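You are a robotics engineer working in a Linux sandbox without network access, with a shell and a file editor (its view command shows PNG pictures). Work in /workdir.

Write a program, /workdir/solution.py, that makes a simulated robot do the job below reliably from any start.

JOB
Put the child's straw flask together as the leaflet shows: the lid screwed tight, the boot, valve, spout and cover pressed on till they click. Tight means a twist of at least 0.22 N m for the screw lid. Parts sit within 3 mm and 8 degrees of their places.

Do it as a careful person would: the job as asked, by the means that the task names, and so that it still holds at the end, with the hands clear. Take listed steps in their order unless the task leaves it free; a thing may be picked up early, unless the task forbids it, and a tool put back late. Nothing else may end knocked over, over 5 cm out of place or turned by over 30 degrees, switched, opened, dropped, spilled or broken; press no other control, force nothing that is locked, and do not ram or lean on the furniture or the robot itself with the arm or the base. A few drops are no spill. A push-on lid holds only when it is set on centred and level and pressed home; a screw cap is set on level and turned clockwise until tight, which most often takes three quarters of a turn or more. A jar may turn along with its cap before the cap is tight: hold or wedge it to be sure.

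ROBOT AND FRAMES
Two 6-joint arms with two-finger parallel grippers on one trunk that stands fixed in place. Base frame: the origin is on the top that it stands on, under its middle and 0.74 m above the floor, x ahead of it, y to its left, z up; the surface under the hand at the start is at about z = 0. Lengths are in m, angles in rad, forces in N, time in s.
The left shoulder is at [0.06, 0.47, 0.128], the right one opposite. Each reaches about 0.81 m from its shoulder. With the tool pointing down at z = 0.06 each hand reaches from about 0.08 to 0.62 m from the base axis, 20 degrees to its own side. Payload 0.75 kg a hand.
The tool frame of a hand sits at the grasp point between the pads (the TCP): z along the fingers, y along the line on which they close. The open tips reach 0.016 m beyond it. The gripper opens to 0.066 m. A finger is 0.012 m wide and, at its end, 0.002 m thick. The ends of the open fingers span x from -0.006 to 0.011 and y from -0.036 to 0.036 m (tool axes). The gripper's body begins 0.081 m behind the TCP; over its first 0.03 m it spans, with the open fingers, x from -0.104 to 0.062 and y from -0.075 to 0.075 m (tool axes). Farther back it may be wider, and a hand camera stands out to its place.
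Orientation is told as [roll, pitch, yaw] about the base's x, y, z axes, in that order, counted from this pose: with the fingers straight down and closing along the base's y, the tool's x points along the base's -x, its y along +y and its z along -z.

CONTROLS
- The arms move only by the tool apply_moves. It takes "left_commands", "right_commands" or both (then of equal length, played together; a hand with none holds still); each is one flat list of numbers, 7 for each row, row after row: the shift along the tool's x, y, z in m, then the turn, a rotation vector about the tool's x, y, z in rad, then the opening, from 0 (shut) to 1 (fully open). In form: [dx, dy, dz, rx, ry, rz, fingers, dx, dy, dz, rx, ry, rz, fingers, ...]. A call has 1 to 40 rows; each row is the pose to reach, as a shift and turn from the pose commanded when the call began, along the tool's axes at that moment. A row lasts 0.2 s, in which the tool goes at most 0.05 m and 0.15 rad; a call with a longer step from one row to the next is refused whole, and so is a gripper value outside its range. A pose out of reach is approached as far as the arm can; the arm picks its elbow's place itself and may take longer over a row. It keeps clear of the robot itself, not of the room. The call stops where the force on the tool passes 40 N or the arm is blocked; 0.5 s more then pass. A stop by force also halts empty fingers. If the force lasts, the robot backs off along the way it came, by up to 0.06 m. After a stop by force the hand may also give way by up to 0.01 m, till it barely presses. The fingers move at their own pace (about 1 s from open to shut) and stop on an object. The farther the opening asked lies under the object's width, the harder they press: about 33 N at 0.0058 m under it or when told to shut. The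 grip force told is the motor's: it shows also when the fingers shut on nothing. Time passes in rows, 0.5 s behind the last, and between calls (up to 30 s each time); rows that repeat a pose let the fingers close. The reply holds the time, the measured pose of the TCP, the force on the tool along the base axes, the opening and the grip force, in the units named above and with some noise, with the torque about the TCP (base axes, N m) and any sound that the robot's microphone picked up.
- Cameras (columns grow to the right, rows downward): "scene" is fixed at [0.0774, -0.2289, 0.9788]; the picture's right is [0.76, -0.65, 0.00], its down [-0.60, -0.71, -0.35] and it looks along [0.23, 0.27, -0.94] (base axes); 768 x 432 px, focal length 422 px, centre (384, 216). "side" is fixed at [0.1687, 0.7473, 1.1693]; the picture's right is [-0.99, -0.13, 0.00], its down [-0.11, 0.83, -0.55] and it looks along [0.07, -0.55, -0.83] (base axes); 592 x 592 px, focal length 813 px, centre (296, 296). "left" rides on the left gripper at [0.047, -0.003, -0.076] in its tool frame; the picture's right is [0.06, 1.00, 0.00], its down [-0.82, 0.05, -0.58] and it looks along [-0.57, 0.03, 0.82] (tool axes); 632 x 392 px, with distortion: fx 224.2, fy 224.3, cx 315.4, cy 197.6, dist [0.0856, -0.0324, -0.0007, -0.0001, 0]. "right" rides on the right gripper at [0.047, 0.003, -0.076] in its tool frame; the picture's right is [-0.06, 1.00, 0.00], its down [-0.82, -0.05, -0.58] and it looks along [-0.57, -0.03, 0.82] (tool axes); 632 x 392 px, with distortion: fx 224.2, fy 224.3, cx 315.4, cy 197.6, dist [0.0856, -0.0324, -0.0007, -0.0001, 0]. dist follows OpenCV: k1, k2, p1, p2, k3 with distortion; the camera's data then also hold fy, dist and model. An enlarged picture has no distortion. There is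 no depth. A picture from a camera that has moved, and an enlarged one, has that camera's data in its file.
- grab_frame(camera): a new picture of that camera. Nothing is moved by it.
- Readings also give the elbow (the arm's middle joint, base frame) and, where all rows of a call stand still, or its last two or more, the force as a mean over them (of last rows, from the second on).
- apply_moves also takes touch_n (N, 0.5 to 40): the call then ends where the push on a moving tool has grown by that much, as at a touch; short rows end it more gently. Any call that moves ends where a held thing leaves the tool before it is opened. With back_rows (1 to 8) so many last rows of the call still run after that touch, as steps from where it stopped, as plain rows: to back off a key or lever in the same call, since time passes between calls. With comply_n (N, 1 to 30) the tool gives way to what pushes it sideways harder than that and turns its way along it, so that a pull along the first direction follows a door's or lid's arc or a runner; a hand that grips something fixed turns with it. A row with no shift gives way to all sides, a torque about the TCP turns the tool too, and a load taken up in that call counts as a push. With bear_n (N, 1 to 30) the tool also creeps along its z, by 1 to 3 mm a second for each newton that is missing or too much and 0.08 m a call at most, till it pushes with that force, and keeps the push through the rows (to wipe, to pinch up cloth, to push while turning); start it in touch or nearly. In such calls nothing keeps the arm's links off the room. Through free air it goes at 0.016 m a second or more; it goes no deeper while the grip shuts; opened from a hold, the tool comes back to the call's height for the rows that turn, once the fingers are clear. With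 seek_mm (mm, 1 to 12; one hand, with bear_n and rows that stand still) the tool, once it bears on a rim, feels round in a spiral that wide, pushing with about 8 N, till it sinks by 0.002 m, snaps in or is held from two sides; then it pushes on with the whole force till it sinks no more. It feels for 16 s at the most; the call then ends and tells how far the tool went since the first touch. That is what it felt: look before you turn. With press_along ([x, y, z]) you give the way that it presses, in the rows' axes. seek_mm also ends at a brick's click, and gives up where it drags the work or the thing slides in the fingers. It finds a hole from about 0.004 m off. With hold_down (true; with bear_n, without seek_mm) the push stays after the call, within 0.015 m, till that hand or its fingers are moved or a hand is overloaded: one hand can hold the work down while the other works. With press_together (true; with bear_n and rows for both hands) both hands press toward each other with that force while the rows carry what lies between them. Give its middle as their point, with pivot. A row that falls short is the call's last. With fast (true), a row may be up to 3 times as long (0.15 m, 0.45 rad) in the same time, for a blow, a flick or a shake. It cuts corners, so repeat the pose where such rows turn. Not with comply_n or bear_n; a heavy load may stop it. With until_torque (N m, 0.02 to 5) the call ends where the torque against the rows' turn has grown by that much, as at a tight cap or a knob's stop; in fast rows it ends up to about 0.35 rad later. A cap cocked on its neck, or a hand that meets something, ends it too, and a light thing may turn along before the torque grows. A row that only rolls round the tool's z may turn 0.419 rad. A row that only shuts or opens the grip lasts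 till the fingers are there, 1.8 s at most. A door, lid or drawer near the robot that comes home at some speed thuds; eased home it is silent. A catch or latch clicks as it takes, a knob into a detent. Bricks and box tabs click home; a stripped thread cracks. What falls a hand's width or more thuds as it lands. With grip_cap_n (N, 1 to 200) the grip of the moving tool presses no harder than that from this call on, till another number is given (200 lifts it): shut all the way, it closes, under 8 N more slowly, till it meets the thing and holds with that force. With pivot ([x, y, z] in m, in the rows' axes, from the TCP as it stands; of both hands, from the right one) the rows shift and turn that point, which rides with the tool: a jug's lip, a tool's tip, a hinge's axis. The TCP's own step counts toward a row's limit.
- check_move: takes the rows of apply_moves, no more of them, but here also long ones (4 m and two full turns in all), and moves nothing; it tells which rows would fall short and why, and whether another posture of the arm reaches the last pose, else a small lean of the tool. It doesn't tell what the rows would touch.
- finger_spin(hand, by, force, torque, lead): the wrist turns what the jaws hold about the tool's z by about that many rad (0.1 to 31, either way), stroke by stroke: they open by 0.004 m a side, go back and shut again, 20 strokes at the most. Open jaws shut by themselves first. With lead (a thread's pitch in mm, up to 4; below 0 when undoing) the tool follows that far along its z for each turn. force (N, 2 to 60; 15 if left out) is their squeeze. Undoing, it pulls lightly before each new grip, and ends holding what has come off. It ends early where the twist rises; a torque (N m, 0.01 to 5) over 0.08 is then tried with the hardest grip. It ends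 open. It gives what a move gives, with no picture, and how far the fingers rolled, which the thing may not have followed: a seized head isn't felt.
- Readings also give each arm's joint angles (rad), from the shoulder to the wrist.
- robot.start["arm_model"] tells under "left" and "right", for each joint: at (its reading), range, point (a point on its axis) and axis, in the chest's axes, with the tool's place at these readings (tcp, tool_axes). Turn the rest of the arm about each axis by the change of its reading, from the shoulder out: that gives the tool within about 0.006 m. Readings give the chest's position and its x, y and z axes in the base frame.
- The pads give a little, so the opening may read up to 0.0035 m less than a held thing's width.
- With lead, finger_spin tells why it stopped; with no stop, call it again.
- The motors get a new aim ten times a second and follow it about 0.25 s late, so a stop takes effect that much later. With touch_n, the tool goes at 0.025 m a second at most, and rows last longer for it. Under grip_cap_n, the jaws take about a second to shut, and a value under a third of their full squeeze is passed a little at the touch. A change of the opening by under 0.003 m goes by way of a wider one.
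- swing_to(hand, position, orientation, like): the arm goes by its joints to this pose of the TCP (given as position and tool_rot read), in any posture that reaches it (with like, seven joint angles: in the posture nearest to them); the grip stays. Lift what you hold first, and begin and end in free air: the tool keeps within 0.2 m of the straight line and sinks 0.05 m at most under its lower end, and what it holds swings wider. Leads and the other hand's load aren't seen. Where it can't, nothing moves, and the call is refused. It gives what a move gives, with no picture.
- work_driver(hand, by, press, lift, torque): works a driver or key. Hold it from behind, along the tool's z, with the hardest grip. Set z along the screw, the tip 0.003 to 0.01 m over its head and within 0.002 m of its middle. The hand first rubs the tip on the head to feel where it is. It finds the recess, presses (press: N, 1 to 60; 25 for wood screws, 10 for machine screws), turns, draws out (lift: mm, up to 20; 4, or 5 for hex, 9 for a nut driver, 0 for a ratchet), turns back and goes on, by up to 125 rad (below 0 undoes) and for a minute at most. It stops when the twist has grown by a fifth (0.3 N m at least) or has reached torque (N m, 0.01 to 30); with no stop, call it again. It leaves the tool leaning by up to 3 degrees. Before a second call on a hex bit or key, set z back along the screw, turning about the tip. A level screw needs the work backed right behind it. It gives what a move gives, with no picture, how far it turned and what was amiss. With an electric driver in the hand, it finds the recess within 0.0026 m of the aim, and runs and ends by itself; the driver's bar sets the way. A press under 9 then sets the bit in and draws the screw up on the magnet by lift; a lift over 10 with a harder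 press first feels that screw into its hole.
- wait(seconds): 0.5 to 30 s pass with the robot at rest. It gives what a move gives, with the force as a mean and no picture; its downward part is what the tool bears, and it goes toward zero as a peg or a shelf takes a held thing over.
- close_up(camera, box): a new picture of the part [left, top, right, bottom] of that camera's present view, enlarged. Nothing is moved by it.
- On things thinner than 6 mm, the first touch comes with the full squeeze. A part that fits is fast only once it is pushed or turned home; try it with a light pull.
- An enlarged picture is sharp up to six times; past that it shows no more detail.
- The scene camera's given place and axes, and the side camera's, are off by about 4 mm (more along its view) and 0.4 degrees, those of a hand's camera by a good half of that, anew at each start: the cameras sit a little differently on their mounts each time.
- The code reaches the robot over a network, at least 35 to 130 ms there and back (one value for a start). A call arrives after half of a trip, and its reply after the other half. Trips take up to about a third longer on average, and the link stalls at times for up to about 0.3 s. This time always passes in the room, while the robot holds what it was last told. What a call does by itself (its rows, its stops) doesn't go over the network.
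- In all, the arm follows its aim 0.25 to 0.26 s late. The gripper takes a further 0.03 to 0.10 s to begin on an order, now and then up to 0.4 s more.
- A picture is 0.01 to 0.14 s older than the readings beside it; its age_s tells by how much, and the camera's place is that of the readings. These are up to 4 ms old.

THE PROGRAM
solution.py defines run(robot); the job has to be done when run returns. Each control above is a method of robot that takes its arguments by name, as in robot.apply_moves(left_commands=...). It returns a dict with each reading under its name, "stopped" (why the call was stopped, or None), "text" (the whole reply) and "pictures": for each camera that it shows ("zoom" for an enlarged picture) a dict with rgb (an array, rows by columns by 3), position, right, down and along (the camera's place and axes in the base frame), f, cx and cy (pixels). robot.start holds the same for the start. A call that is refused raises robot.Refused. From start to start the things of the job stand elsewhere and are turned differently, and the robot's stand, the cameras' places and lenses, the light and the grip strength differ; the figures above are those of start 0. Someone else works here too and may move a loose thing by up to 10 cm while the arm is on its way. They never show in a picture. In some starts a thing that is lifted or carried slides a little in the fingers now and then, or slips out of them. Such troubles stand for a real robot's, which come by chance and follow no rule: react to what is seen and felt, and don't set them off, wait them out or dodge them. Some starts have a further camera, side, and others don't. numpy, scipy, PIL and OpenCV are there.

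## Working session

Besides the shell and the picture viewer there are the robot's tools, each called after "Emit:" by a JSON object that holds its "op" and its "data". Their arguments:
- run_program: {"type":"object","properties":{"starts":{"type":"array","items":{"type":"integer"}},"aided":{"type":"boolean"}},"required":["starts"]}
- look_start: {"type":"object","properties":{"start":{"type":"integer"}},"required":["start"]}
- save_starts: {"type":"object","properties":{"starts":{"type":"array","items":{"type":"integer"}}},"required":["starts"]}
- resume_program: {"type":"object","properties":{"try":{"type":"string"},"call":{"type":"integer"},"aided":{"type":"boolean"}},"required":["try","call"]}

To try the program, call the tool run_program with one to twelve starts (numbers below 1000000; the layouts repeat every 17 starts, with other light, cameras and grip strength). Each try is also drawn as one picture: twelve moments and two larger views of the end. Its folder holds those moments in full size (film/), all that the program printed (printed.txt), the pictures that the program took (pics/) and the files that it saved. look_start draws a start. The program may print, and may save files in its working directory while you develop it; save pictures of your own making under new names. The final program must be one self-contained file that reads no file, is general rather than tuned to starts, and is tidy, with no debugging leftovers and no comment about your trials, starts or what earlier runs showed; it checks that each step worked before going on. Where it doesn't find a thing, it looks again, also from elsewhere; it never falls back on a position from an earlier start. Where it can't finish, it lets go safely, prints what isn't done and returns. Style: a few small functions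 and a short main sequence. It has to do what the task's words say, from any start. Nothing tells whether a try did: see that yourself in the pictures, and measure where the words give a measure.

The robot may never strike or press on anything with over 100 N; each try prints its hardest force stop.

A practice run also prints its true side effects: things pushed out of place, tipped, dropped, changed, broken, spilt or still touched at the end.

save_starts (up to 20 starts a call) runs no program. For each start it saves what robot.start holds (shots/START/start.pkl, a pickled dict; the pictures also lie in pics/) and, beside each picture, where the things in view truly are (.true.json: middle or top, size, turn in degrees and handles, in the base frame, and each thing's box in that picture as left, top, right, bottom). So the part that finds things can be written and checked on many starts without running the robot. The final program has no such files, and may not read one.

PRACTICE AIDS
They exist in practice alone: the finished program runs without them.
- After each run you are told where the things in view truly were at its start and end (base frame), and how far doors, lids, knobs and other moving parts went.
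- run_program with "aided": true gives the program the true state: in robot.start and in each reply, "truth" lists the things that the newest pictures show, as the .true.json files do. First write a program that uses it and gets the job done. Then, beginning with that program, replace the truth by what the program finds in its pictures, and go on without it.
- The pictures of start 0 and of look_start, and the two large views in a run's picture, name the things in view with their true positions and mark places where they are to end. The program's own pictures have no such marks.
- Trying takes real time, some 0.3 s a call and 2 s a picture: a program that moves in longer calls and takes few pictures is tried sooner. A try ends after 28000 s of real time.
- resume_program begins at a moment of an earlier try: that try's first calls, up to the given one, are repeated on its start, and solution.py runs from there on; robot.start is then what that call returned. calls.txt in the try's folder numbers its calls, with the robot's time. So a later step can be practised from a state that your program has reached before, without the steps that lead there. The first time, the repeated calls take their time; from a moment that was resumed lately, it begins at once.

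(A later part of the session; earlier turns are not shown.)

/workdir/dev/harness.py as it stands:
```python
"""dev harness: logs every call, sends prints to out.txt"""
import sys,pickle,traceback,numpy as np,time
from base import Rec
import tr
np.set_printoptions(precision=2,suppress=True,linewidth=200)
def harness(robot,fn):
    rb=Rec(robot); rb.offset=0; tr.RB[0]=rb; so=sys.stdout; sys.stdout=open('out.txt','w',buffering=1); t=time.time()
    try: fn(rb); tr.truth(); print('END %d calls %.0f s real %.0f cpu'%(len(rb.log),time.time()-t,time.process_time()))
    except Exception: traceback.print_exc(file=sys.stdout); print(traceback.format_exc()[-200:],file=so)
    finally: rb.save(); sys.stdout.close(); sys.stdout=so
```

```bash
cd /workdir; ls; ls runs | tail -5; wc -l src/*.py; tail -30 solution.py; cat dev/res.sh
```

```text
dev
mont.py
pics
runs
shots
solution.py
src
start0
tmp
037_start154
037_start155
038_start130
039_start130
040_start130
   74 src/a_head.py
  178 src/b_shapes.py
  267 src/c_vision.py
  206 src/d_arm.py
  169 src/e_hand.py
  156 src/f_room.py
   88 src/g_find.py
  210 src/h_plan.py
  570 src/i_steps.py
 1918 total
import sys,os; sys.path.insert(0,'/workdir/dev')
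from harness import harness
import flask as F, tr, numpy as np
def go(rb):
    job=tr.load('/workdir/runs/037_start144/ck/screw_lid.pkl'); tr.KEEP[0]=.75
    steps=[(F.get_ready,),(F.survey,),*((F.mount,n) for n in F.ORDER[:4]),(F.screw_lid,),(F.find_lid_peg,),*((F.mount,n) for n in F.ORDER[4:]),(F.finish,)]
    names=['_'.join([s[0].__name__,*s[1:]]) for s in steps]
    
    for s in steps[names.index('screw_lid'):names.index('screw_lid')+1]: F.attempt(job,*s)
def run(robot): harness(robot,go)
#!/bin/bash
# usage: res.sh run first_step last_step [python prelude]
cat > /workdir/solution.py <<X
import sys,os; sys.path.insert(0,'/workdir/dev')
from harness import harness
import flask as F, tr, numpy as np
def go(rb):
    job=tr.load('/workdir/runs/$1/ck/$2.pkl'); tr.KEEP[0]=${KEEP:-.75}
    steps=[(F.get_ready,),(F.survey,),*((F.mount,n) for n in F.ORDER[:4]),(F.screw_lid,),(F.find_lid_peg,),*((F.mount,n) for n in F.ORDER[4:]),(F.finish,)]
    names=['_'.join([s[0].__name__,*s[1:]]) for s in steps]
    $4
    for s in steps[names.index('$2'):names.index('$3')+1]: F.attempt(job,*s)
def run(robot): harness(robot,go)
X
grep -a "STEP" /workdir/runs/$1/out.txt | tr '\n' ' '
```

```bash
cd /workdir; cat src/i_steps.py
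```

```text
# ---------------------------------------------------------------- keeping track

ORDER = ('flask', 'ring', 'seal', 'lid', 'straw', 'valve', 'spout', 'cover')
LOOKOUTS = ((.28, .47, -1.2), (.28, .47, -.2), (.25, .15, 0), (.25, .15, -1.6), (.25, .15, -2.8), (.25, .15, 1.5))


class Job:
    """The two hands, the cameras, what is known of the table, and how far the flask is put together."""

    def __init__(self, robot):
        self.left, self.right = self.hands = [Hand(robot, side) for side in ('left', 'right')]
        self.cameras = [Camera(robot, name) for name in ('scene', 'side') if name in robot.start['pictures']]
        self.mishaps = Trouble, robot.Refused, cv2.error, ValueError
        self.room, self.heights, self.site, self.turned = Room(), {}, None, 0.
        self.stack = stacked({}, Part('boot'))
        self.out, self.upset = list(self.hands), False

    def build(self, name, height):
        """Count a part in with the stack."""
        self.heights[name], self.room.care = height, 1
        self.room.parts.pop(name, None)
        self.note(stacked(self.heights, self.stack))

    def loose(self, *more):
        """Whether, going by the snaps and pops heard, a click is missing in the stack with these parts more."""
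        return sum(hand.catches for hand in self.hands) < sum(FACTS[name].clicks for name in (*self.heights, *more))

    def note(self, part):
        """Enter where a part now stands."""
        self.room.add(part, .012 if self.upset else .028)
        if part.name == 'stack':
            self.stack = part

    def note_aloft(self, part):
        part.aloft, part.doubt = True, .005
        self.note(part)

    def use(self, hand):
        """Make way for this hand."""
        for other in self.out:
            if other is not hand:
                travel(self.room, other, *lookout(other, *LOOKOUTS[0]))
        self.out = [hand] if hand else []


def lookout(hand, x, y, azimuth):
    """A high pose from which a hand looks this way; the place and way are the left hand's, mirrored for the right."""
    mirror = 1 if hand.side == 'left' else -1
    return np.array([x, y * mirror, .32]), rz(azimuth * mirror) @ ry(np.pi)


def get_ready(job):
    """Take both hands out of the fixed cameras' view, and find how their own cameras sit."""
    for hand in job.hands:
        hand.glide(*lookout(hand, *LOOKOUTS[0]))
        hand.seat_camera()
    job.out = []


def cameras(job):
    """Cameras to look with: the fixed ones, then the hands' from one place after another."""
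    yield from job.cameras
    for place in LOOKOUTS:
        for hand in job.hands:
            p, R = lookout(hand, *place)
            if not hand.held and reaches(hand.side, p, R):
                job.use(hand)
                hand.grip = 1.
                travel(job.room, hand, p, R)
                for part in [part for part in job.room.parts.values() if part.facts and hand.faces(part, p, R)][:3]:
                    hand.watch(part)
                    hand.look()
                yield hand
                if place == LOOKOUTS[2]:
                    yield job.cameras[0]


def spy(job, camera, pic, part):
    """Find a part in a camera's wide picture and note it. True if it was found."""
    seen = recognise(camera, pic, part, job.room, job.upset)
    if seen:
        seen.doubt = .012 if camera in job.hands else .006
        job.note(seen)
        if seen.name == 'straw' and seen.upright() and not seen.aloft:
            job.note(Part('holder', seen.o * [1, 1, 0], shape=HOLDER))
    return bool(seen)


def survey(job):
    """Find the stack and all loose parts afresh; a straw that may be down in the lid shows only from near by, and is left."""
    job.use(None)
    known = [*job.heights, *(hand.held.name for hand in job.hands if hand.held)]
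    known += [name for name, part in job.room.parts.items() if name == 'straw' and part.aloft]
    wanted = [part for part in (job.stack, *map(Part, ORDER)) if part.name not in known]
    for camera in cameras(job):
        pic = camera.picture()
        wanted = [part for part in wanted if not spy(job, camera, pic, part)]
        if not wanted:
            return
    raise Trouble('cannot find: ' + ', '.join(part.name for part in wanted))


# ---------------------------------------------------------------- picking up and putting down

def glance(job, hand, p, R):
    """Go to (p, R) and look at the watched part. True if it is there."""
    travel(job.room, hand, p, R)
    return hand.look(job.room.near(hand.part, .15))


def approach(job, hand, part, R):
    """Look at a part from well over it, then from near by; where it has gone, look about."""
    hand.grip, before = 1., copy(part)
    hand.watch(part)
    far = viewpoints(job.room, hand, part, R)
    if not (any(glance(job, hand, p, R) for p in far[:2])
            and any(glance(job, hand, p, R) for p in viewpoints(job.room, hand, part, R, .013)[:2] + far[:1])):
        job.upset = True
        raise (Moved if spy(job, hand, hand.picture(), part) else Trouble)(f'the {part.name} is not where it was')
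    shift = (part.o - before.o) * [1, 1, 0]
    for other in job.room.near(part, .15):
        if other.doubt == before.doubt > part.doubt and np.linalg.norm(shift) < .02:
            other.o = other.o + shift                      # the camera that placed both was off by the same
    return between(before.R[:, 2], part.R[:, 2]) @ R


def shut_on(hand, width, name):
    hand.fingers(0)
    if not -.005 < hand.opening - width < .003:
        raise Trouble(f'the fingers missed the {name}')


def close_on(job, hand, part, R, pad=PAD):
    """Look at a part, come down around it and shut the fingers."""
    job.use(hand)
    R = approach(job, hand, part, R)
    p, hand.grip = grip_point(part, R) + R @ (PAD - pad), opening_for(part) / FULL_OPENING
    hand.settle(np.r_[p[:2], hovering(part, R)[2]], R, PAD, .001, .003)
    hand.glide(p + UP * .001, R, .01)
    hand.settle(p, R, PAD, .0013, .0015)
    shut_on(hand, part.facts.width, part.name)
    trace('shut', hand, part)


def pick(job, part, grasp):
    close_on(job, grasp.hand, part, grasp.R)
    part.aloft, grasp.hand.heard = False, ''
    grasp.hand.take_hold(job.room.parts.pop(part.name))


def check_hold(hand):
    """Measure the held part again, and make sure that it is there."""
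    if not hand.measure_hold() and not hand.holds():
        raise Trouble(f'the {hand.held.name} has left the fingers')


def let_go(hand):
    part, hand.held = hand.carried(), None
    hand.relax()
    hand.fingers(part.facts.width + .012)
    return part


def put_down(job, hand, spot):
    """Put the held part on the table as spot is."""
    axis, R = spot.R[:, 2], first(table_puts(job.room, hand, hand.held, spot), f'the {spot.name} cannot be put down')
    travel(job.room, hand, *hand.tool_for(spot.o + UP * .035, axis, R))
    check_hold(hand)
    p, R = hand.tool_for(spot.o, axis, R)
    hand.glide(p + UP * .003, R, .01)
    hand.settle(p, R, hand.held.o, .004, .002)
    part = let_go(hand)
    part.doubt = .005
    job.note(part.aligned(np.r_[part.o[:2], spot.o[2]], axis))


def move(job, part, good, depth=2):
    """Carry a part to a good spot or, where no hand gets at it, carry off what is in the way. True if anything was moved."""
    good = lru_cache(None)(good)
    for spots in spots_for(job.room, part, job.site):
        for grasp, spot in routes(job.room, job.hands, part, spots):
            if good(spot):
                pick(job, part, grasp)
                put_down(job, grasp.hand, spot)
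                return True
    others = blockers(job.room, job.hands, part) if depth else []
    return any(move(job, other, lambda spot: gets_at(job.room.but(spot, without=others), job.hands, part), depth - 1) for other in others)


def make_way(job, part, good=None):
    """Move a part, to a good spot if it can be; where nothing can be done, plan with less care from now on."""
    if not (good and move(job, part, good) or move(job, part, bool)):
        job.room.care /= 2
        raise Trouble(f'no hand gets at the {part.name}')


def clear_site(job):
    """Have the stack stand where both arms can work on it, with nothing in their way."""
    for _ in range(10):
        if job.site is None or apart(job.site, job.stack.o) > .02:
            job.site = first(sites(job.room, job.stack), 'there is no room to work')
        in_the_way = crowd(job.room, job.site) if job.stack.peg is None else []
        trace('site', job.site, [part.name for part in in_the_way])
        if not in_the_way and job.stack.upright() and apart(job.site, job.stack.o) < .02:
            return
        make_way(job, in_the_way[0] if in_the_way else job.stack)
    raise Trouble('the place for the work does not come clear')


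def leads_on(job, spot):
    """Whether a part could go on the stack from this spot or, if it lies there, be stood up."""
    room = job.room.but(spot)
    if spot.upright() or spot.name == 'straw':
        return any(routes(room, [job.right], spot))
    return any(routes(room, job.hands, spot, list(free_spots(room, spot, job.site))))


def fetch(job, name):
    """Get a part into the right hand so that it can go on the stack; by way of other spots if need be."""
    for _ in range(6):
        if not job.room.parts[name].aloft:
            clear_site(job)
        part = job.room.parts[name]
        for grasp, _ in routes(job.room, [job.right], part):
            return pick(job, part, grasp)
        make_way(job, part, partial(leads_on, job))
    job.room.care /= 2
    raise Trouble(f'no hand can bring the {name}')


# ---------------------------------------------------------------- putting a part on

def find_peg(job, hand):
    """How well the hand's last view shows the lid's peg in each direction."""
    veil = hand.veil(hand.view, [job.stack, *([hand.carried()] if hand.held else [])])
    return peg_scores(hand.view, job.stack, circle(PEG_OFFSET, 180) + UP * FACTS['valve'].seat, veil)


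def study(job, poses, with_peg):
    """Look at the stack with the right hand from these poses until it has been seen twice."""
    hand, stack, scores = job.right, job.stack, []
    job.use(hand)
    hand.watch(stack)
    for i, (p, R) in enumerate(poses):
        travel(job.room, hand, p, R)
        if hand.held and i == 0:
            check_hold(hand)
        if hand.look(job.room.near(stack, .15)):
            scores.append(find_peg(job, hand) if with_peg else 0)
        if len(scores) == 2:
            break
    else:
        raise Trouble('the flask is not where it was')
    if with_peg:
        scores = np.convolve(np.tile(np.nan_to_num(scores, nan=.4).mean(0), 3), [.25, .5, .25], 'same')[180:360]
        best, rival = scores.max(), np.roll(scores, -scores.argmax())[12:-12].max()
        trace('peg', scores.argmax() * 2, best.round(2), rival.round(2))
        if best > rival + .12:
            stack.peg = stack.R @ circle(1, 180)[scores.argmax()]


def overlooking(job, part, up=.063):
    """Poses from which the empty right hand sees a part on the stack."""
    for R in job.right.pose()[1], pointing('right', part.o), pointing('right', part.o, 0, 2):
        for p in viewpoints(job.room, job.right, part, R, up):
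            yield p, R


def find_lid_peg(job):
    """Look at the screwed lid from two sides, and find its peg."""
    job.right.grip = 1.
    for start in (1, 3, 5):
        study(job, islice(overlooking(job, job.stack, .04), start, start + 4), True)
        if job.stack.peg is not None:
            return
    raise Trouble("the lid's peg is not seen")


def line_up(job):
    """Bring the held part just over its place on the stack; gives the tool's axes."""
    hand, stack, name = job.right, job.stack, job.right.held.name
    top = stack.shape.height + HEADROOM
    for _ in range(2):
        R = first(stack_puts(job.room, hand, hand.held), f'the {name} cannot be put on as it is held')
        study(job, (hand.tool_for(side_views(stack.at(top + up), R)[i], UP, R) for up in (0, .025) for i in (0, 1)), name == 'valve')
        if suits(hand.held, R, stack):
            break
    if name == 'straw':                                    # its tip stands out against the table, but not against the lid
        check_hold(hand)
    travel(job.room, hand, *hand.tool_for(seat_on(stack, name, top - .01), stack.R[:, 2], R))
    if name != 'straw':
        check_hold(hand)
    if hand.held.shape.radius < .015:
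        hand.look()
    hand.settle(*hand.tool_for(seat_on(stack, name, hand.held.facts.entry + .004), stack.R[:, 2], R), hand.held.o, .0006, .002)
    trace('aim', job)
    return R


def lower(job, R):
    """Let the held part down into its place and press it home if it clicks. False if it hangs up on the way."""
    hand, stack, name, facts = job.right, job.stack, job.right.held.name, job.right.held.facts
    hand.heard, depths = '', (.007, .014, 1) if name == 'straw' else (.007, 1)
    for height in sorted({max(facts.entry - depth, facts.release) for depth in depths}, reverse=True):
        slack = .0027 if name == 'straw' and height > facts.release else .0042
        p, R = hand.tool_for(seat_on(stack, name, height), stack.R[:, 2], R)
        hand.glide(p, R, .004 if facts.entry - height < .03 else .008)
        for _ in range(2):
            if hand.miss(p, R, hand.held.o)[2] < -.002 and not hand.clicked():
                hand.glide(p, R, .004)
        trace('lower', hand, height, hand.miss(p, R, hand.held.o))
        if hand.miss(p, R, hand.held.o)[2] < -slack and not hand.clicked():
            return False
    if facts.clicks:
        fasten(job, p, R)
    return True


def fasten(job, p, R):
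    """Press the held part, in its place at (p, R), until it clicks.

    Under a press the flask may pop out of its boot, and it clicks back only after a little lift; a wide part can give it that.
    """
    hand, name = job.right, job.right.held.name
    can_lift = name in ('flask', 'cover')
    for newtons in (8, 14, 20) + (20, 20, 20) * can_lift:
        if hand.clicked() and not job.loose(name):
            return
        if hand.clicked() and can_lift:
            hand.glide(p + UP * .006, R, .003)
            hand.glide(p, R, .003)
            newtons /= 2
        hand.press(hand.carried().o, newtons)
        trace('lower', hand, newtons, hand.miss(p, R, hand.held.o))


def push_home(hand, part):
    """Press on top of a part with the fingertips until it clicks."""
    top, tip, (p, R) = part.at(part.shape.height), np.array([.003, 0, .016]), hand.pose()
    hand.glide(np.r_[p[:2], top[2] + .03], R, .01)
    hand.fingers(.036 if part.name == 'flask' else 0)
    straight = between(R[:, 2], -UP) @ R
    R = straight if reaches(hand.side, top + UP * .04, straight) else R
    hand.settle(top + UP * .005 - R @ tip, R, tip, .001, .003)
    hand.glide(top - R @ tip, R, .002)
    for newtons in (15, 24, 32):
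        if not hand.clicked():
            hand.press(top, newtons)
            trace('lower', hand, newtons, hand.miss(top - R @ tip, R, tip))


def set_on(job):
    """Put the part that the right hand holds on the stack, let go of it, and see to its click."""
    hand, facts, name = job.right, job.right.held.facts, job.right.held.name
    if not any(lower(job, line_up(job)) for _ in range(3)):
        raise Trouble(f'the {name} hangs up')
    part = let_go(hand).aligned(seat_on(job.stack, name, facts.seat), job.stack.R[:, 2])
    job.note_aloft(part)
    if facts.clicks and not hand.clicked():
        push_home(hand, part)


def in_place(seen, wanted, eye):
    """Whether a part is seen where it is wanted; the thinner it is, the less its distance from the eye counts."""
    off, sight = seen.at(seen.facts.grip) - wanted.at(seen.facts.grip), unit(seen.at(seen.facts.grip) - eye)
    off = off - sight * (off @ sight) * (1 - seen.shape.radius / .035)
    trace('sits', seen.name, (off * 1e3).round(1), np.degrees(np.arccos(min(1, seen.R[:, 2] @ wanted.R[:, 2]))).round(1))
    return np.linalg.norm(off) < .0035 and seen.R[:, 2] @ wanted.R[:, 2] > np.cos(.08)


def sits(job, part, height):
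    """Whether the right hand sees a part in its place, at this height, on the rest of the stack. Notes where it is."""
    hand, rest, last = job.right, stacked({name: z for name, z in job.heights.items() if name != part.name}, job.stack), None
    job.use(hand)
    hand.grip = 1.
    hand.watch(rest)
    for p, R in islice(overlooking(job, part), 5):
        travel(job.room, hand, p, R)
        hand.look([part, *job.room.near(rest, .15)])
        job.stack.o, wanted = rest.o, part.aligned(rest.at(height), rest.R[:, 2])
        seen = hand.measure(wanted, .008, .06, [rest]) or hand.measure(wanted, .02, .15, [rest])
        if seen and in_place(seen, wanted, hand.placed(hand.lens)['position']):
            return True
        last = seen or last
    if not last:
        job.room.parts.pop(part.name, None)
        raise Trouble(f'the {part.name} is not seen on the flask')
    part.o, part.R = last.o, last.R
    return False


def mount(job, name):
    """Put one part in its place on the stack; if it does not end up home, take it off and do it again."""
    facts = FACTS[name]
    for _ in range(4):
        part = job.room.parts.get(name)
        if part and part.aloft and (job.right.clicked() if facts.clicks else sits(job, part, facts.seat)):
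            if name == 'ring':
                job.stack.R = part.aligned(part.o, job.stack.R[:, 2]).R
            return job.build(name, facts.seat)
        if not job.right.held:
            fetch(job, name)
        set_on(job)
    raise Trouble(f'the {name} is not home')


# ---------------------------------------------------------------- screwing the lid

THREAD_PITCH, RUN_DOWN, STROKE = .003, 11.3, 5.65           # m per turn; rad before the lid can come tight; rad at a time
TIGHT_ENOUGH, TIGHT_AIM = .3, .4                           # N m as read, friction included
SCREW_PUSH = 3                                             # N; more can pry the boot off
LID_PAD = PAD * [.3, 1, 1]


def wound_back(job):
    """The right tool's axes over the stack, with the wrist wound right back."""
    return pointing('right', job.stack.o, 0, STROKE / 2)


def stroke(job):
    """Turn the lid clockwise with a light push, following its thread; slowly near the end. True if it got stiff."""
    hand = job.right
    by, step = (min(STROKE, RUN_DOWN - job.turned), .143) if job.turned < RUN_DOWN - 1 else (3.6, .046)
    (p, R), start, n = hand.pose(), hand.q, int(by / step) + 1
    rest = hand.resting_aim() + hand.strain(p, -UP * SCREW_PUSH)
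    way = hand.solve(p - UP * THREAD_PITCH * by / (2 * np.pi), R) - start + [0, 0, 0, 0, 0, by]
    hand.send([rest + way * k / n for k in range(1, n + 1)], until_torque=.15)
    job.turned += hand.q[5] - start[5]
    job.build('lid', max(TIGHT_LID, FACTS['lid'].seat - THREAD_PITCH * job.turned / (2 * np.pi)))
    trace('stroke', hand, job.turned)
    if hand.stopped and 'torque' not in hand.stopped:
        raise Trouble(f'the lid does not turn: {hand.stopped}')
    return bool(hand.stopped)


def regrip(job):
    """Let go of the lid, wind the wrist back and grip again."""
    hand, R = job.right, wound_back(job)
    p = job.stack.at(job.heights['lid'] + FACTS['lid'].grip) - R @ LID_PAD
    hand.relax()
    hand.fingers(FULL_OPENING)
    hand.follow(sweep([hand.q, hand.solve(p + UP * .005, hand.pose()[1]), hand.solve(p + UP * .005, R)]))
    hand.settle(p, R, LID_PAD, .001, .002)
    shut_on(hand, FACTS['lid'].width, 'lid')


def steady_flask(job):
    """Grip the flask from the side with the left hand."""
    hand, stack = job.left, copy(job.stack)
    hand.grip, job.out = 1., list(job.hands)
    hand.watch(stack)
    R, places = steadying(stack.o)
    seen = glance(job, hand, places[0], R)
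    hand.glide(steadying(stack.o)[1][1], R)
    if not hand.look() and not seen:
        raise Trouble('the left hand does not see the flask')
    hand.settle(steadying(stack.o)[1][2], R, PAD, .0015, .003)
    hand.look()
    hand.settle(steadying(stack.o)[1][3], R, PAD, .0015, .003)
    shut_on(hand, FACTS['flask'].width, 'flask')


def tighten(job):
    """Turn on in small steps until the wrist reads the full twist; gives the highest reading."""
    hand, highest = job.right, 0
    for _ in range(10):
        hand.send([hand.aim + [0, 0, 0, 0, 0, .012 * min(k, 3)] for k in range(1, 8)])
        highest = max(highest, abs(hand.torque[2]))
        trace('stroke', hand, job.turned)
        if highest > TIGHT_AIM:
            break
    return highest


def screw_lid(job):
    """Screw the lid down and twist it tight with the right hand, while the left holds the flask."""
    clear_site(job)
    job.stack.facts = FACTS['lid']._replace(grip=job.heights['lid'] + FACTS['lid'].grip)
    close_on(job, job.right, job.stack, wound_back(job), LID_PAD)
    steady_flask(job)
    for _ in range(8):
        if stroke(job) and tighten(job) > TIGHT_ENOUGH:
            break
        regrip(job)
    else:
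        raise Trouble('the lid does not come tight')
    job.build('lid', TIGHT_LID)
    withdraw(job)
    if not sits(job, Part('lid', job.stack.at(TIGHT_LID)), TIGHT_LID):
        raise Trouble('the lid is not all the way down')


# ---------------------------------------------------------------- the job

def withdraw(job):
    """Open the empty hands that are out, and take them back from what they were at."""
    for hand in (hand for hand in (job.right, job.left) if hand in job.out):
        hand.relax()
        if hand.held and not hand.holds():
            lost, hand.held = hand.held, None
            if lost.name != 'stack':
                job.note_aloft(lost.placed(job.stack.at(lost.facts.seat), job.stack.R))     # the first place to look
        if not hand.held:
            hand.fingers(max(hand.grip * FULL_OPENING, hand.opening + .02))
        p, R = hand.pose()
        if R[2, 2] > -.2:
            hand.follow(hand.line(p - R[:, 2] * .09 + UP * .015, R, .015))
        elif p[2] < .2 and allowed(joints_for(hand.side, p + UP * .04, R)):
            hand.glide(p + UP * .04, R, .015)


def set_aside(job, hand):
    """Put down what a hand still holds: standing if it can, else lying."""
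    job.use(hand)
    check_hold(hand)
    part = hand.carried()
    spots = chain(*spots_for(job.room, part, job.site), free_spots(job.room, part, job.site))
    put_down(job, hand, first((spot for spot in spots if table_puts(job.room, hand, hand.held, spot)), f'no room for the {part.name}'))


def recover(job):
    """Draw back, look at the table afresh, and empty the hands; only a straw that can still go on is kept."""
    withdraw(job)
    survey(job)
    for hand in job.hands:
        if hand.held and not (hand is job.right and hand.held.name == 'straw' and stack_puts(job.room, hand, hand.held)):
            set_aside(job, hand)


def attempt(job, step, *args):
    """Do a step; where it goes wrong, recover and try again."""
    trace('step', job, step.__name__, args)
    trouble = None
    for _ in range(8):
        try:
            if trouble and not isinstance(trouble, Moved):
                recover(job)
            return step(job, *args)
        except job.mishaps as mishap:
            print(mishap)
            trace('trouble', job)
            trouble, job.upset = mishap, True
    raise Trouble(f'gave up: {trouble}')


def finish(job):
    """Let go of anything still held, on the table, and take both hands clear."""
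    for hand in job.hands:
        if hand.held:
            set_aside(job, hand)
    job.use(None)


def run(robot):
    job = Job(robot)
    steps = [(get_ready,), (survey,), *((mount, name) for name in ORDER[:4]),
             (screw_lid,), (find_lid_peg,), *((mount, name) for name in ORDER[4:])]
    try:
        while steps:
            attempt(job, *steps[0])
            steps.pop(0)
    except Trouble as trouble:
        print(f'{trouble}. Not done:', ', '.join(' '.join([step.__name__, *args]) for step, *args in steps))
    if job.loose():
        print('A part that popped off was not heard to click back on.')
    try:
        attempt(job, finish)
    except Trouble as trouble:
        print(f'{trouble}. The hands are not clear.')
```

```bash
cd /workdir; cat src/d_arm.py src/a_head.py; cat tmp/h1.py
```

```text
# ---------------------------------------------------------------- one arm

SHOULDER = dict(left=np.array([.06, .47, .128]), right=np.array([.06, -.47, .128]))
SIGNS = dict(left=np.array([-1, 1, 1, -1, 1, -1]), right=np.ones(6))
UPPER_ARM, FOREARM, HAND = np.array([.06, 0, .3]), .3, .1997
PAD = np.array([.003, 0, .0105])                           # the point of the tool that goes on a part's axis
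FULL_OPENING = .066
STIFFNESS = np.array([43, 265, 227, 10, 37, 10.4])         # of the joints, in N m per rad
LINK_DOUBT = np.array([[5, 3, 1.5, 6, 7, 12], [1, 1, 1, 11, 5, 10], [1, 1, 1, 3, 4, 8], [1, 1, 1, 11, 27, 35],
                       [1, 1, .5, 4, 10, 20], [.5, 1, 1, 9, 8, 40], [.7, .7, .7, 5, 5, 8]]).ravel() / 1000


def links(side, q, errors=None):
    """The frames of the arm's base and six links at joint angles q, each shifted and turned by its error."""
    p, R, frames = SHOULDER[side], LEVEL, []
    joints = zip((LEVEL, rz(q[0]), ry(q[1]), ry(q[2]), rz(q[3]), ry(q[4]), rz(q[5])),
                 (0 * UP, 0 * UP, UPPER_ARM, FOREARM * UP, 0 * UP, 0 * UP, HAND * UP))
    for i, (joint, link) in enumerate(joints):
        R = R @ joint
        p = p + R @ link
        if errors is not None:
            p, R = p + R @ errors[6 * i:6 * i + 3], R @ turn(errors[6 * i + 3:6 * i + 6])
        frames.append((p, R))
    return frames


def joints_for(side, p, R):
    """The joint angles that put the tool at (p, R), or None where it is out of reach."""
    w = p - HAND * R[:, 2] - SHOULDER[side]
    upper, slant = np.linalg.norm(UPPER_ARM), np.arctan2(UPPER_ARM[0], UPPER_ARM[2])
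    c = (w @ w - upper ** 2 - FOREARM ** 2) / (2 * upper * FOREARM)
    if abs(c) > .995:
        return None
    waist, bend = np.arctan2(w[1], w[0]), np.arccos(c)
    lift = np.arctan2(np.hypot(w[0], w[1]), w[2]) - np.arctan2(FOREARM * np.sin(bend), upper + FOREARM * np.cos(bend))
    M = (rz(waist) @ ry(lift + bend)).T @ R
    way = np.copysign(1, M[0, 2])
    return np.array([waist, lift - slant, bend + slant, np.arctan2(way * M[1, 2], way * M[0, 2]),
                     way * np.arccos(np.clip(M[2, 2], -1, 1)), np.arctan2(way * M[2, 1], -way * M[2, 0])])


def bearing(side, p):
    return np.arctan2(p[1] - SHOULDER[side][1], p[0] - SHOULDER[side][0])


def pointing(side, p, pitch=0., heading=0.):
    """The tool's axes at p: fingers down, leant away from the shoulder by pitch, then turned by heading."""
    return rz(bearing(side, p) + heading) @ ry(np.pi - pitch)


def in_rows(side, start, aims):
    """The joint aims, with more put between those that lie farther apart than a row may go."""
    rows = []
    for a, b in zip([start, *aims], aims):
        (p0, R0), (p, R) = links(side, a)[-1], links(side, b)[-1]
        n = int(max(np.linalg.norm(p - p0) / .04, np.linalg.norm(angle(R0.T @ R)) / .145)) + 1
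        rows += [a + (b - a) * k / n for k in range(1, n + 1)]
    return rows


class Arm:
    """Moves one arm by its true pose: the read pose corrected by what its camera has taught it."""

    def __init__(self, robot, side):
        self.robot, self.side = robot, side
        self.errors, self.mount = np.zeros(len(LINK_DOUBT)), np.zeros(3)
        self.grip, self.heard, self.catches = 1., '', 0
        self.sense(robot.start)
        self.aim = self.resting_aim()

    def sense(self, reply):
        side = self.side
        self.read = (np.array(reply[side + '_position']),
                     Rotation.from_euler('xyz', reply[side + '_tool_rot']).as_matrix() @ ry(np.pi))
        self.q = joints_for(side, *self.read)
        if self.q is None:
            self.q = np.delete(reply[side + '_joint angles'], 2) * SIGNS[side]
        self.opening, self.force = reply[side + '_opening'], np.array(reply[side + '_force'])
        self.torque, self.stopped = np.array(reply[side + '_wrist_torque']), reply.get('stopped')
        sounds = str(reply.get('heard', ''))
        self.heard += sounds
        self.catches += sounds.count('snap') - sounds.count('pop')
        return reply

    def clicked(self):
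        return 'snap' in self.heard

    def pose(self, q=None):
        return links(self.side, self.q if q is None else q, self.errors)[-1]

    def solve(self, p, R):
        """The joint readings at which the tool truly is at (p, R)."""
        want_p, want_R = p, R
        for _ in range(4):
            q = joints_for(self.side, want_p, want_R)
            if q is None:
                raise Trouble('a place is out of reach')
            got_p, got_R = self.pose(q)
            want_p, want_R = want_p + p - got_p, R @ got_R.T @ want_R
        return q

    def slack(self, q):
        """How far each joint's aim lies from it at rest, and how far either way friction holds it."""
        band = .003 + .04 * np.linalg.norm((links(self.side, q)[3][0] - SHOULDER[self.side])[:2])
        return np.array([0, -band - .002, -.005, 0, -.002, 0]), np.array([.004, band, .009, .004, .005, .004]) * .7

    def resting_aim(self):
        return self.q + self.slack(self.q)[0]

    def send(self, aims, **options):
        """Command these joint aims, one after another."""
        aims = in_rows(self.side, self.aim, aims)
        for batch in (aims[i:i + 40] for i in range(0, len(aims), 40)):
            (p0, R0), poses = links(self.side, self.aim)[-1], [links(self.side, aim)[-1] for aim in batch]
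            rows = [float(x) for p, R in poses for x in (*((p - p0) @ R0), *angle(R0.T @ R), self.grip)]
            reply = self.sense(self.robot.apply_moves(**{self.side + '_commands': rows}, **options))
            self.aim = batch[-1]
            if self.stopped or np.linalg.norm(poses[-1][0] - self.read[0]) > .03 and 'out of reach' in reply['text']:
                self.aim, self.stopped = self.resting_aim(), self.stopped or 'out of reach'
                return

    def lead(self, path):
        """Take the joints through path in free air, leading each by its friction."""
        last, aims = self.q, []
        lag, band = self.slack(last)
        lead = np.clip(self.aim - last - lag, -2.5 * band, 2.5 * band)
        self.aim = last + lag + lead
        for q in path:
            lag, band = self.slack(q)
            lead, last = np.clip(lead + 4 * (q - last), np.minimum(-band, lead), np.maximum(band, lead)), q
            aims.append(q + lag + lead)
        self.send(aims)

    def swing(self, q):
        """Go by the joints to a posture near by."""
        aim = q + self.slack(q)[0]
        p, R = links(self.side, aim)[-1]
        self.sense(self.robot.swing_to(hand=self.side, position=p.tolist(), like=np.insert(aim * SIGNS[self.side], 2, 0).tolist(),
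                                       orientation=Rotation.from_matrix(R @ ry(np.pi)).as_euler('xyz').tolist()))
        self.aim = self.resting_aim() if self.stopped else aim

    def follow(self, path):
        """Go through these postures: in rows, but with a swing where the wrist bends from one side to the other."""
        for bend, stretch in groupby((q for q in path if abs(q[4]) > .17), lambda q: np.sign(q[4])):
            stretch, self.stopped = list(stretch), None
            if bend != np.sign(self.q[4]):
                self.swing(stretch[0])
            if not self.stopped:
                self.lead(stretch)
            if self.stopped:
                raise Trouble(f'the {self.side} arm was stopped: {self.stopped}')

    def line(self, p, R, step=.025):
        """Joint waypoints on the straight way to (p, R)."""
        p0, R0 = self.pose()
        v = angle(R @ R0.T)
        n = int(max(np.linalg.norm(p - p0) / step, np.linalg.norm(v) / .1)) + 1
        return [self.solve(p0 + (p - p0) * t, turn(v * t) @ R0) for t in np.arange(1, n + 1) / n]

    def glide(self, p, R, step=.025):
        self.follow(self.line(p, R, step))

    def miss(self, p, R, point):
        """How far a point that rides with the tool is from where the pose (p, R) would put it."""
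        now_p, now_R = self.pose()
        return p + R @ point - now_p - now_R @ point

    def settle(self, p, R, point=0 * UP, within=.0005, height=.0015):
        """Creep to (p, R) until the point is so near its place, sideways and in height; less near, the longer it takes."""
        far = 0
        for leeway in 1 + np.arange(14) / 7:
            miss, askew = self.miss(p, R, point), np.linalg.norm(angle(R @ self.pose()[1].T))
            trace('miss', miss)
            if max(np.hypot(*miss[:2]) / within, abs(miss[2]) / height, askew / .012) < leeway:
                return
            if miss[2] < -.001 and self.force[2] > 20:      # it has come down on something
                return self.relax()
            far = (far + 1) * (np.linalg.norm(miss) > .008)
            if far > 3:
                break
            self.glide(p, R, .01)
        raise Trouble(f'the {self.side} hand does not get to its place')

    def strain(self, point, force):
        """How far the joints must aim beyond their place to push with this force at this point."""
        frames = links(self.side, self.q, self.errors)
        return np.array([R[:, k] @ np.cross(point - p, force) for (p, _), (_, R), k
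                         in zip(frames, frames[1:], (2, 1, 1, 2, 1, 2))]) / STIFFNESS

    def press(self, point, newtons):
        """Push straight down at this point for a moment."""
        (p, R), rest = self.pose(), self.resting_aim()
        lead = self.slack(self.q)[1] * np.clip((self.solve(p - UP * .002, R) - self.q) / .002, -1, 1)
        strain = self.strain(point, -UP * newtons)
        self.send([rest + lead + strain * share for share in (.2, .45, .7, .9, 1, 1, 1, 1, .5)] + [rest])

    def relax(self):
        """Stop pushing on anything."""
        self.send([(self.aim + self.resting_aim()) / 2, self.resting_aim()])

    def fingers(self, opening):
        """Open or shut the fingers to this width and wait for them."""
        self.grip = min(1., opening / FULL_OPENING)
        self.send([self.aim] * 2)

"""Assemble a child's straw flask: boot, flask, ring, seal, lid, straw, spout, valve, cover."""
from collections import namedtuple
from copy import copy
from functools import lru_cache, partial
from itertools import chain, groupby, islice, product

import cv2
import numpy as np
from scipy.sparse.csgraph import dijkstra
from scipy.spatial import ConvexHull
from scipy.spatial.transform import Rotation

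UP = np.array([0., 0., 1.])
LEVEL = np.eye(3)


class Trouble(Exception):
    """A step did not work out."""


class Moved(Trouble):
    """A part was found elsewhere than noted, and is noted anew."""


def first(options, complaint):
    for option in options:
        return option
    raise Trouble(complaint)


def unit(v):
    return v / (np.linalg.norm(v, axis=-1, keepdims=True) + 1e-15)


def turn(v):
    return Rotation.from_rotvec(v).as_matrix()


def angle(R):
    return Rotation.from_matrix(R).as_rotvec()


def ry(a):
    return np.array([[np.cos(a), 0, np.sin(a)], [0, 1, 0], [-np.sin(a), 0, np.cos(a)]])


def rz(a):
    return np.array([[np.cos(a), -np.sin(a), 0], [np.sin(a), np.cos(a), 0], [0, 0, 1]])


def ramp(x, low, high):
    return np.clip((x - low) / (high - low), 0, 1)


def between(a, b):
    """The shortest rotation that takes the direction a to the direction b."""
    axis = np.cross(a, b) + [1e-8, 0, 0]
    return turn(unit(axis) * np.arctan2(np.linalg.norm(axis), a @ b))


def apart(a, b):
    """The distance between two points, seen from above."""
    return np.hypot(a[0] - b[0], a[1] - b[1])


def circle(radius, n):
    a = np.linspace(0, 2 * np.pi, n, endpoint=False)
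    return radius * np.column_stack([np.cos(a), np.sin(a), 0 * a])


def block(xs, ys, zs):
    """Points 2 cm apart or closer that fill a box given in mm."""
    axes = [np.linspace(low, high, int(np.ceil((high - low) / 20)) + 1) / 1000 for low, high in (xs, ys, zs)]
    return np.stack(np.meshgrid(*axes), -1).reshape(-1, 3)
import pickle,glob,sys,re
for d in sorted(glob.glob('/workdir/runs/%s*'%sys.argv[1])):
    L=pickle.load(open(d+'/log.pkl','rb'))
    steps=[(int(m[2]),m[1]) for m in re.finditer(r'== STEP (.*) c(\d+)',open(d+'/out.txt').read())]
    out=[]
    for i,e in enumerate(L):
        r=e[-1] if isinstance(e,(tuple,list)) else e
        h=r.get('heard') if isinstance(r,dict) else None
        if h: out.append('%s@%d(%s)'%(h,i,([n for c,n in steps if c<=i] or ['?'])[-1].replace('mount ','')))
    print(d[-3:],*out)
```

Emit:
{"op": "resume_program", "data": {"try": "runs/037_start144", "call": 167, "aided": true}}

```text
start 144: the program ran to its end; ended at 456 s after 53 calls; force stops 0; side effects: none; picture: runs/041_start144/film.png
truly, at the start (base frame, m): rubber flask boot middle [0.165, 0.109, 0.011], turned -78.0 degrees; carrying ring middle [0.218, 0.228, 0.005], turned -26.0 degrees; mouth seal middle [0.244, 0.054, 0.006], turned -102.0 degrees; drinking straw middle [0.259, -0.452, 0.07], turned 112.0 degrees; small steel flask middle [0.359, -0.132, 0.058], turned 47.0 degrees; screw lid middle [0.27, -0.179, 0.019], turned -82.0 degrees; air valve middle [0.295, 0.036, 0.006], turned 164.0 degrees; drinking spout middle [0.325, -0.279, 0.017], turned 61.0 degrees; spout cover middle [0.138, -0.187, 0.023], turned 106.0 degrees; straw flask leaflet middle [0.552, -0.003, 0.133], turned -89.0 degrees; photo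 frame middle [0.583, 0.361, 0.104], turned -78.0 degrees; straw holder middle [0.259, -0.452, 0.018], turned -62.0 degrees; round vase middle [0.56, -0.48, 0.095], turned -70.0 degrees
truly, at the end (base frame, m): rubber flask boot middle [0.209, -0.075, 0.011], turned 177.0 degrees; carrying ring middle [0.192, -0.077, 0.099], turned -172.0 degrees; mouth seal middle [0.208, -0.075, 0.118], turned -155.0 degrees; drinking straw middle [0.259, -0.452, 0.07], turned 112.0 degrees; small steel flask middle [0.209, -0.075, 0.062], turned 43.0 degrees; screw lid middle [0.209, -0.075, 0.125], turned -101.0 degrees; air valve middle [0.295, 0.036, 0.006], turned 164.0 degrees; drinking spout middle [0.325, -0.279, 0.017], turned 61.0 degrees; spout cover middle [0.138, -0.187, 0.023], turned 106.0 degrees; straw flask leaflet middle [0.552, -0.003, 0.133], turned -89.0 degrees; photo frame middle [0.583, 0.361, 0.104], turned -78.0 degrees; straw holder middle [0.259, -0.452, 0.018], turned -62.0 degrees
```

```bash
cd /workdir; cat runs/041_start144/out.txt | tail -40; python3 tmp/h1.py 041; python3 tmp/h1.py 037
```

```text
   truth flask(209,-75,4) lid(209,-75,112)
== STEP screw_lid c168 t=318
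 site [200.0,-80.0,0.0] []
 look#1 c170 r stack 0.77 [0.4,-1.3,-1.2,-5.2,-3.4] s15 chi 1.5
 look#2 c172 r stack 0.79 [0.4,1.7,-0.9,3.1,1.2] s4 chi 17.0
  settle x5 last [0.5,1.1,-0.2]
 SHUT c177 right stack [200.0,-78.0,-1.0] pitch 0.01 q6 -2.9 F[0.6, 1.6, 7.1] T[-0.08, 0.11, 0.0] open 54.0 grip 28  
 look#3 c181 l stack 0.75 [-21.5,-11.2,0.3,2.7,6.6] s28 chi 7.6
 look#4 c183 l stack 0.80 [1.5,-1.4,1.2,7.2,3.3] s7 chi 7.9
  settle x2 last [-0.1,0.5,-2.3]
 look#5 c185 l stack 0.80 [0.2,0.1,-0.1,-0.8,1.2] s4 chi 0.3
  settle x2 last [0.2,0.4,-3.4]
 stroke c188 5.64 q6 2.75 z 132.8 F[0.7, 0.3, -1.3] T[0.04, 0.11, 0.03] open 54.0 grip 28  
  settle x3 last [0.3,-0.1,-1.3]
 stroke c196 11.28 q6 2.74 z 131.8 F[2.0, 2.6, 2.0] T[-0.2, 0.17, 0.09] open 54.8 grip 28  
  settle x2 last [-0.4,0.9,-1.4]
 stroke c203 12.66 q6 -1.52 z 130.8 F[-1.2, -0.2, -3.2] T[0.14, -0.03, -0.33] open 54.8 grip 27  stopped in row 32 (right hand): the torque grew by the amount asked; t
 stroke c204 12.66 q6 -1.52 z 130.8 F[-0.6, -1.8, -2.5] T[0.21, 0.02, 0.2] open 54.8 grip 28  
 stroke c205 12.66 q6 -1.51 z 130.8 F[0.1, -0.6, -1.5] T[0.04, -0.11, 0.37] open 54.8 grip 28  
 stroke c206 12.66 q6 -1.48 z 130.8 F[-1.0, -1.3, -2.9] T[0.17, -0.18, 0.4] open 54.8 grip 28  
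 stroke c207 12.66 q6 -1.44 z 131.0 F[-1.8, -3.1, -2.3] T[0.15, -0.11, 0.49] open 54.8 grip 28  
 look#6 c218 r stack 0.87 [-0.9,0.4,2.0,3.0,3.3] s14 chi 1.4
 hold#7 c219 r lid 0.89 [0.1,0.0,-0.1,4.2,9.5] s8
  sits lid [ 0.3 -0.1 -0.1] 0.6
   truth boot(209,-75,0) ring(209,-75,94) seal(208,-75,112) straw(259,-452,5) flask(209,-75,4) lid(209,-75,106) valve(295,36,0) spout(325,-279,0) cover(138,-187,0)
END 54 calls 430 s real 14 cpu
144
144 snap@61(flask) pop@188(screw_lid) snap@190(screw_lid) snap@282(valve) snap@306(spout) snap@333(cover)
145 snap@67(flask) snap@281(valve) snap@307(spout) snap@331(cover)
146 snap@72(flask) snap@307(valve) snap@329(spout) snap@351(cover)
147 snap@54(flask) snap@281(valve) snap@306(spout) snap@328(cover)
148 snap@69(flask) snap@272(valve) snap@296(spout) snap@323(cover)
149 snap@60(flask) snap@284(valve) snap@312(spout) snap@335(cover)
150 snap@84(flask) pop@210(screw_lid) snap@221(screw_lid) snap@309(valve) snap@338(spout) snap@361(cover)
151 snap@71(flask) snap@284(valve) snap@315(spout) snap@337(cover)
152 snap@74(flask) snap@321(valve) snap@343(spout) snap@373(cover)
153 snap@41(flask) snap@329(valve) pop@356(spout) snap@357(spout) snap@379(cover)
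154 snap@76(flask) snap@310(valve) snap@334(spout) snap@358(cover)
155 snap@87(flask) snap@295(valve) snap@322(spout) snap@348(cover)
```

```bash
cd /workdir; dev/res.sh 037_start150 screw_lid screw_lid
```

```text
== STEP get_ready c1 t=0 == STEP survey c6 t=7 == STEP mount flask c17 t=7 == STEP mount ring c87 t=130 == STEP mount seal c134 t=232 == STEP mount lid c161 t=282 == STEP screw_lid c189 t=326 == STEP find_lid_peg c250 t=472 == STEP mount straw c255 t=480 == STEP mount valve c286 t=531 == STEP mount spout c312 t=575 == STEP mount cover c341 t=622 == STEP finish c364 t=663 
```

Emit:
{"op": "resume_program", "data": {"try": "runs/037_start150", "call": 188, "aided": true}}

```text
start 150: the program ran to its end; ended at 479 s after 66 calls; force stops 0; side effects: none; picture: runs/042_start150/film.png
truly, at the start (base frame, m): rubber flask boot middle [0.269, -0.059, 0.011], turned -96.0 degrees; carrying ring middle [0.583, 0.162, 0.005], turned -5.0 degrees; mouth seal middle [0.432, 0.033, 0.006], turned -58.0 degrees; drinking straw middle [0.277, -0.498, 0.07], turned 93.0 degrees; small steel flask middle [0.2, 0.27, 0.058], turned 163.0 degrees; screw lid middle [0.381, -0.146, 0.019], turned -46.0 degrees; air valve middle [0.409, -0.306, 0.006], turned -64.0 degrees; drinking spout middle [0.338, -0.329, 0.017], turned 66.0 degrees; spout cover middle [0.271, -0.22, 0.023], turned 43.0 degrees; straw holder middle [0.277, -0.498, 0.018], turned -81.0 degrees; photo frame middle [0.683, 0.311, 0.104], turned -78.0 degrees; straw flask leaflet middle [0.647, -0.17, 0.133], turned -85.0 degrees
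truly, at the end (base frame, m): rubber flask boot middle [0.197, -0.123, 0.011], turned -98.0 degrees; carrying ring middle [0.183, -0.132, 0.099], turned -146.0 degrees; mouth seal middle [0.197, -0.123, 0.118], turned -51.0 degrees; drinking straw middle [0.277, -0.498, 0.07], turned 93.0 degrees; small steel flask middle [0.197, -0.123, 0.062], turned 119.0 degrees; screw lid middle [0.197, -0.123, 0.125], turned -37.0 degrees; air valve middle [0.409, -0.306, 0.006], turned -64.0 degrees; drinking spout middle [0.338, -0.329, 0.017], turned 66.0 degrees; spout cover middle [0.271, -0.22, 0.023], turned 43.0 degrees; straw holder middle [0.277, -0.498, 0.018], turned -81.0 degrees; straw flask leaflet middle [0.647, -0.17, 0.133], turned -85.0 degrees
```

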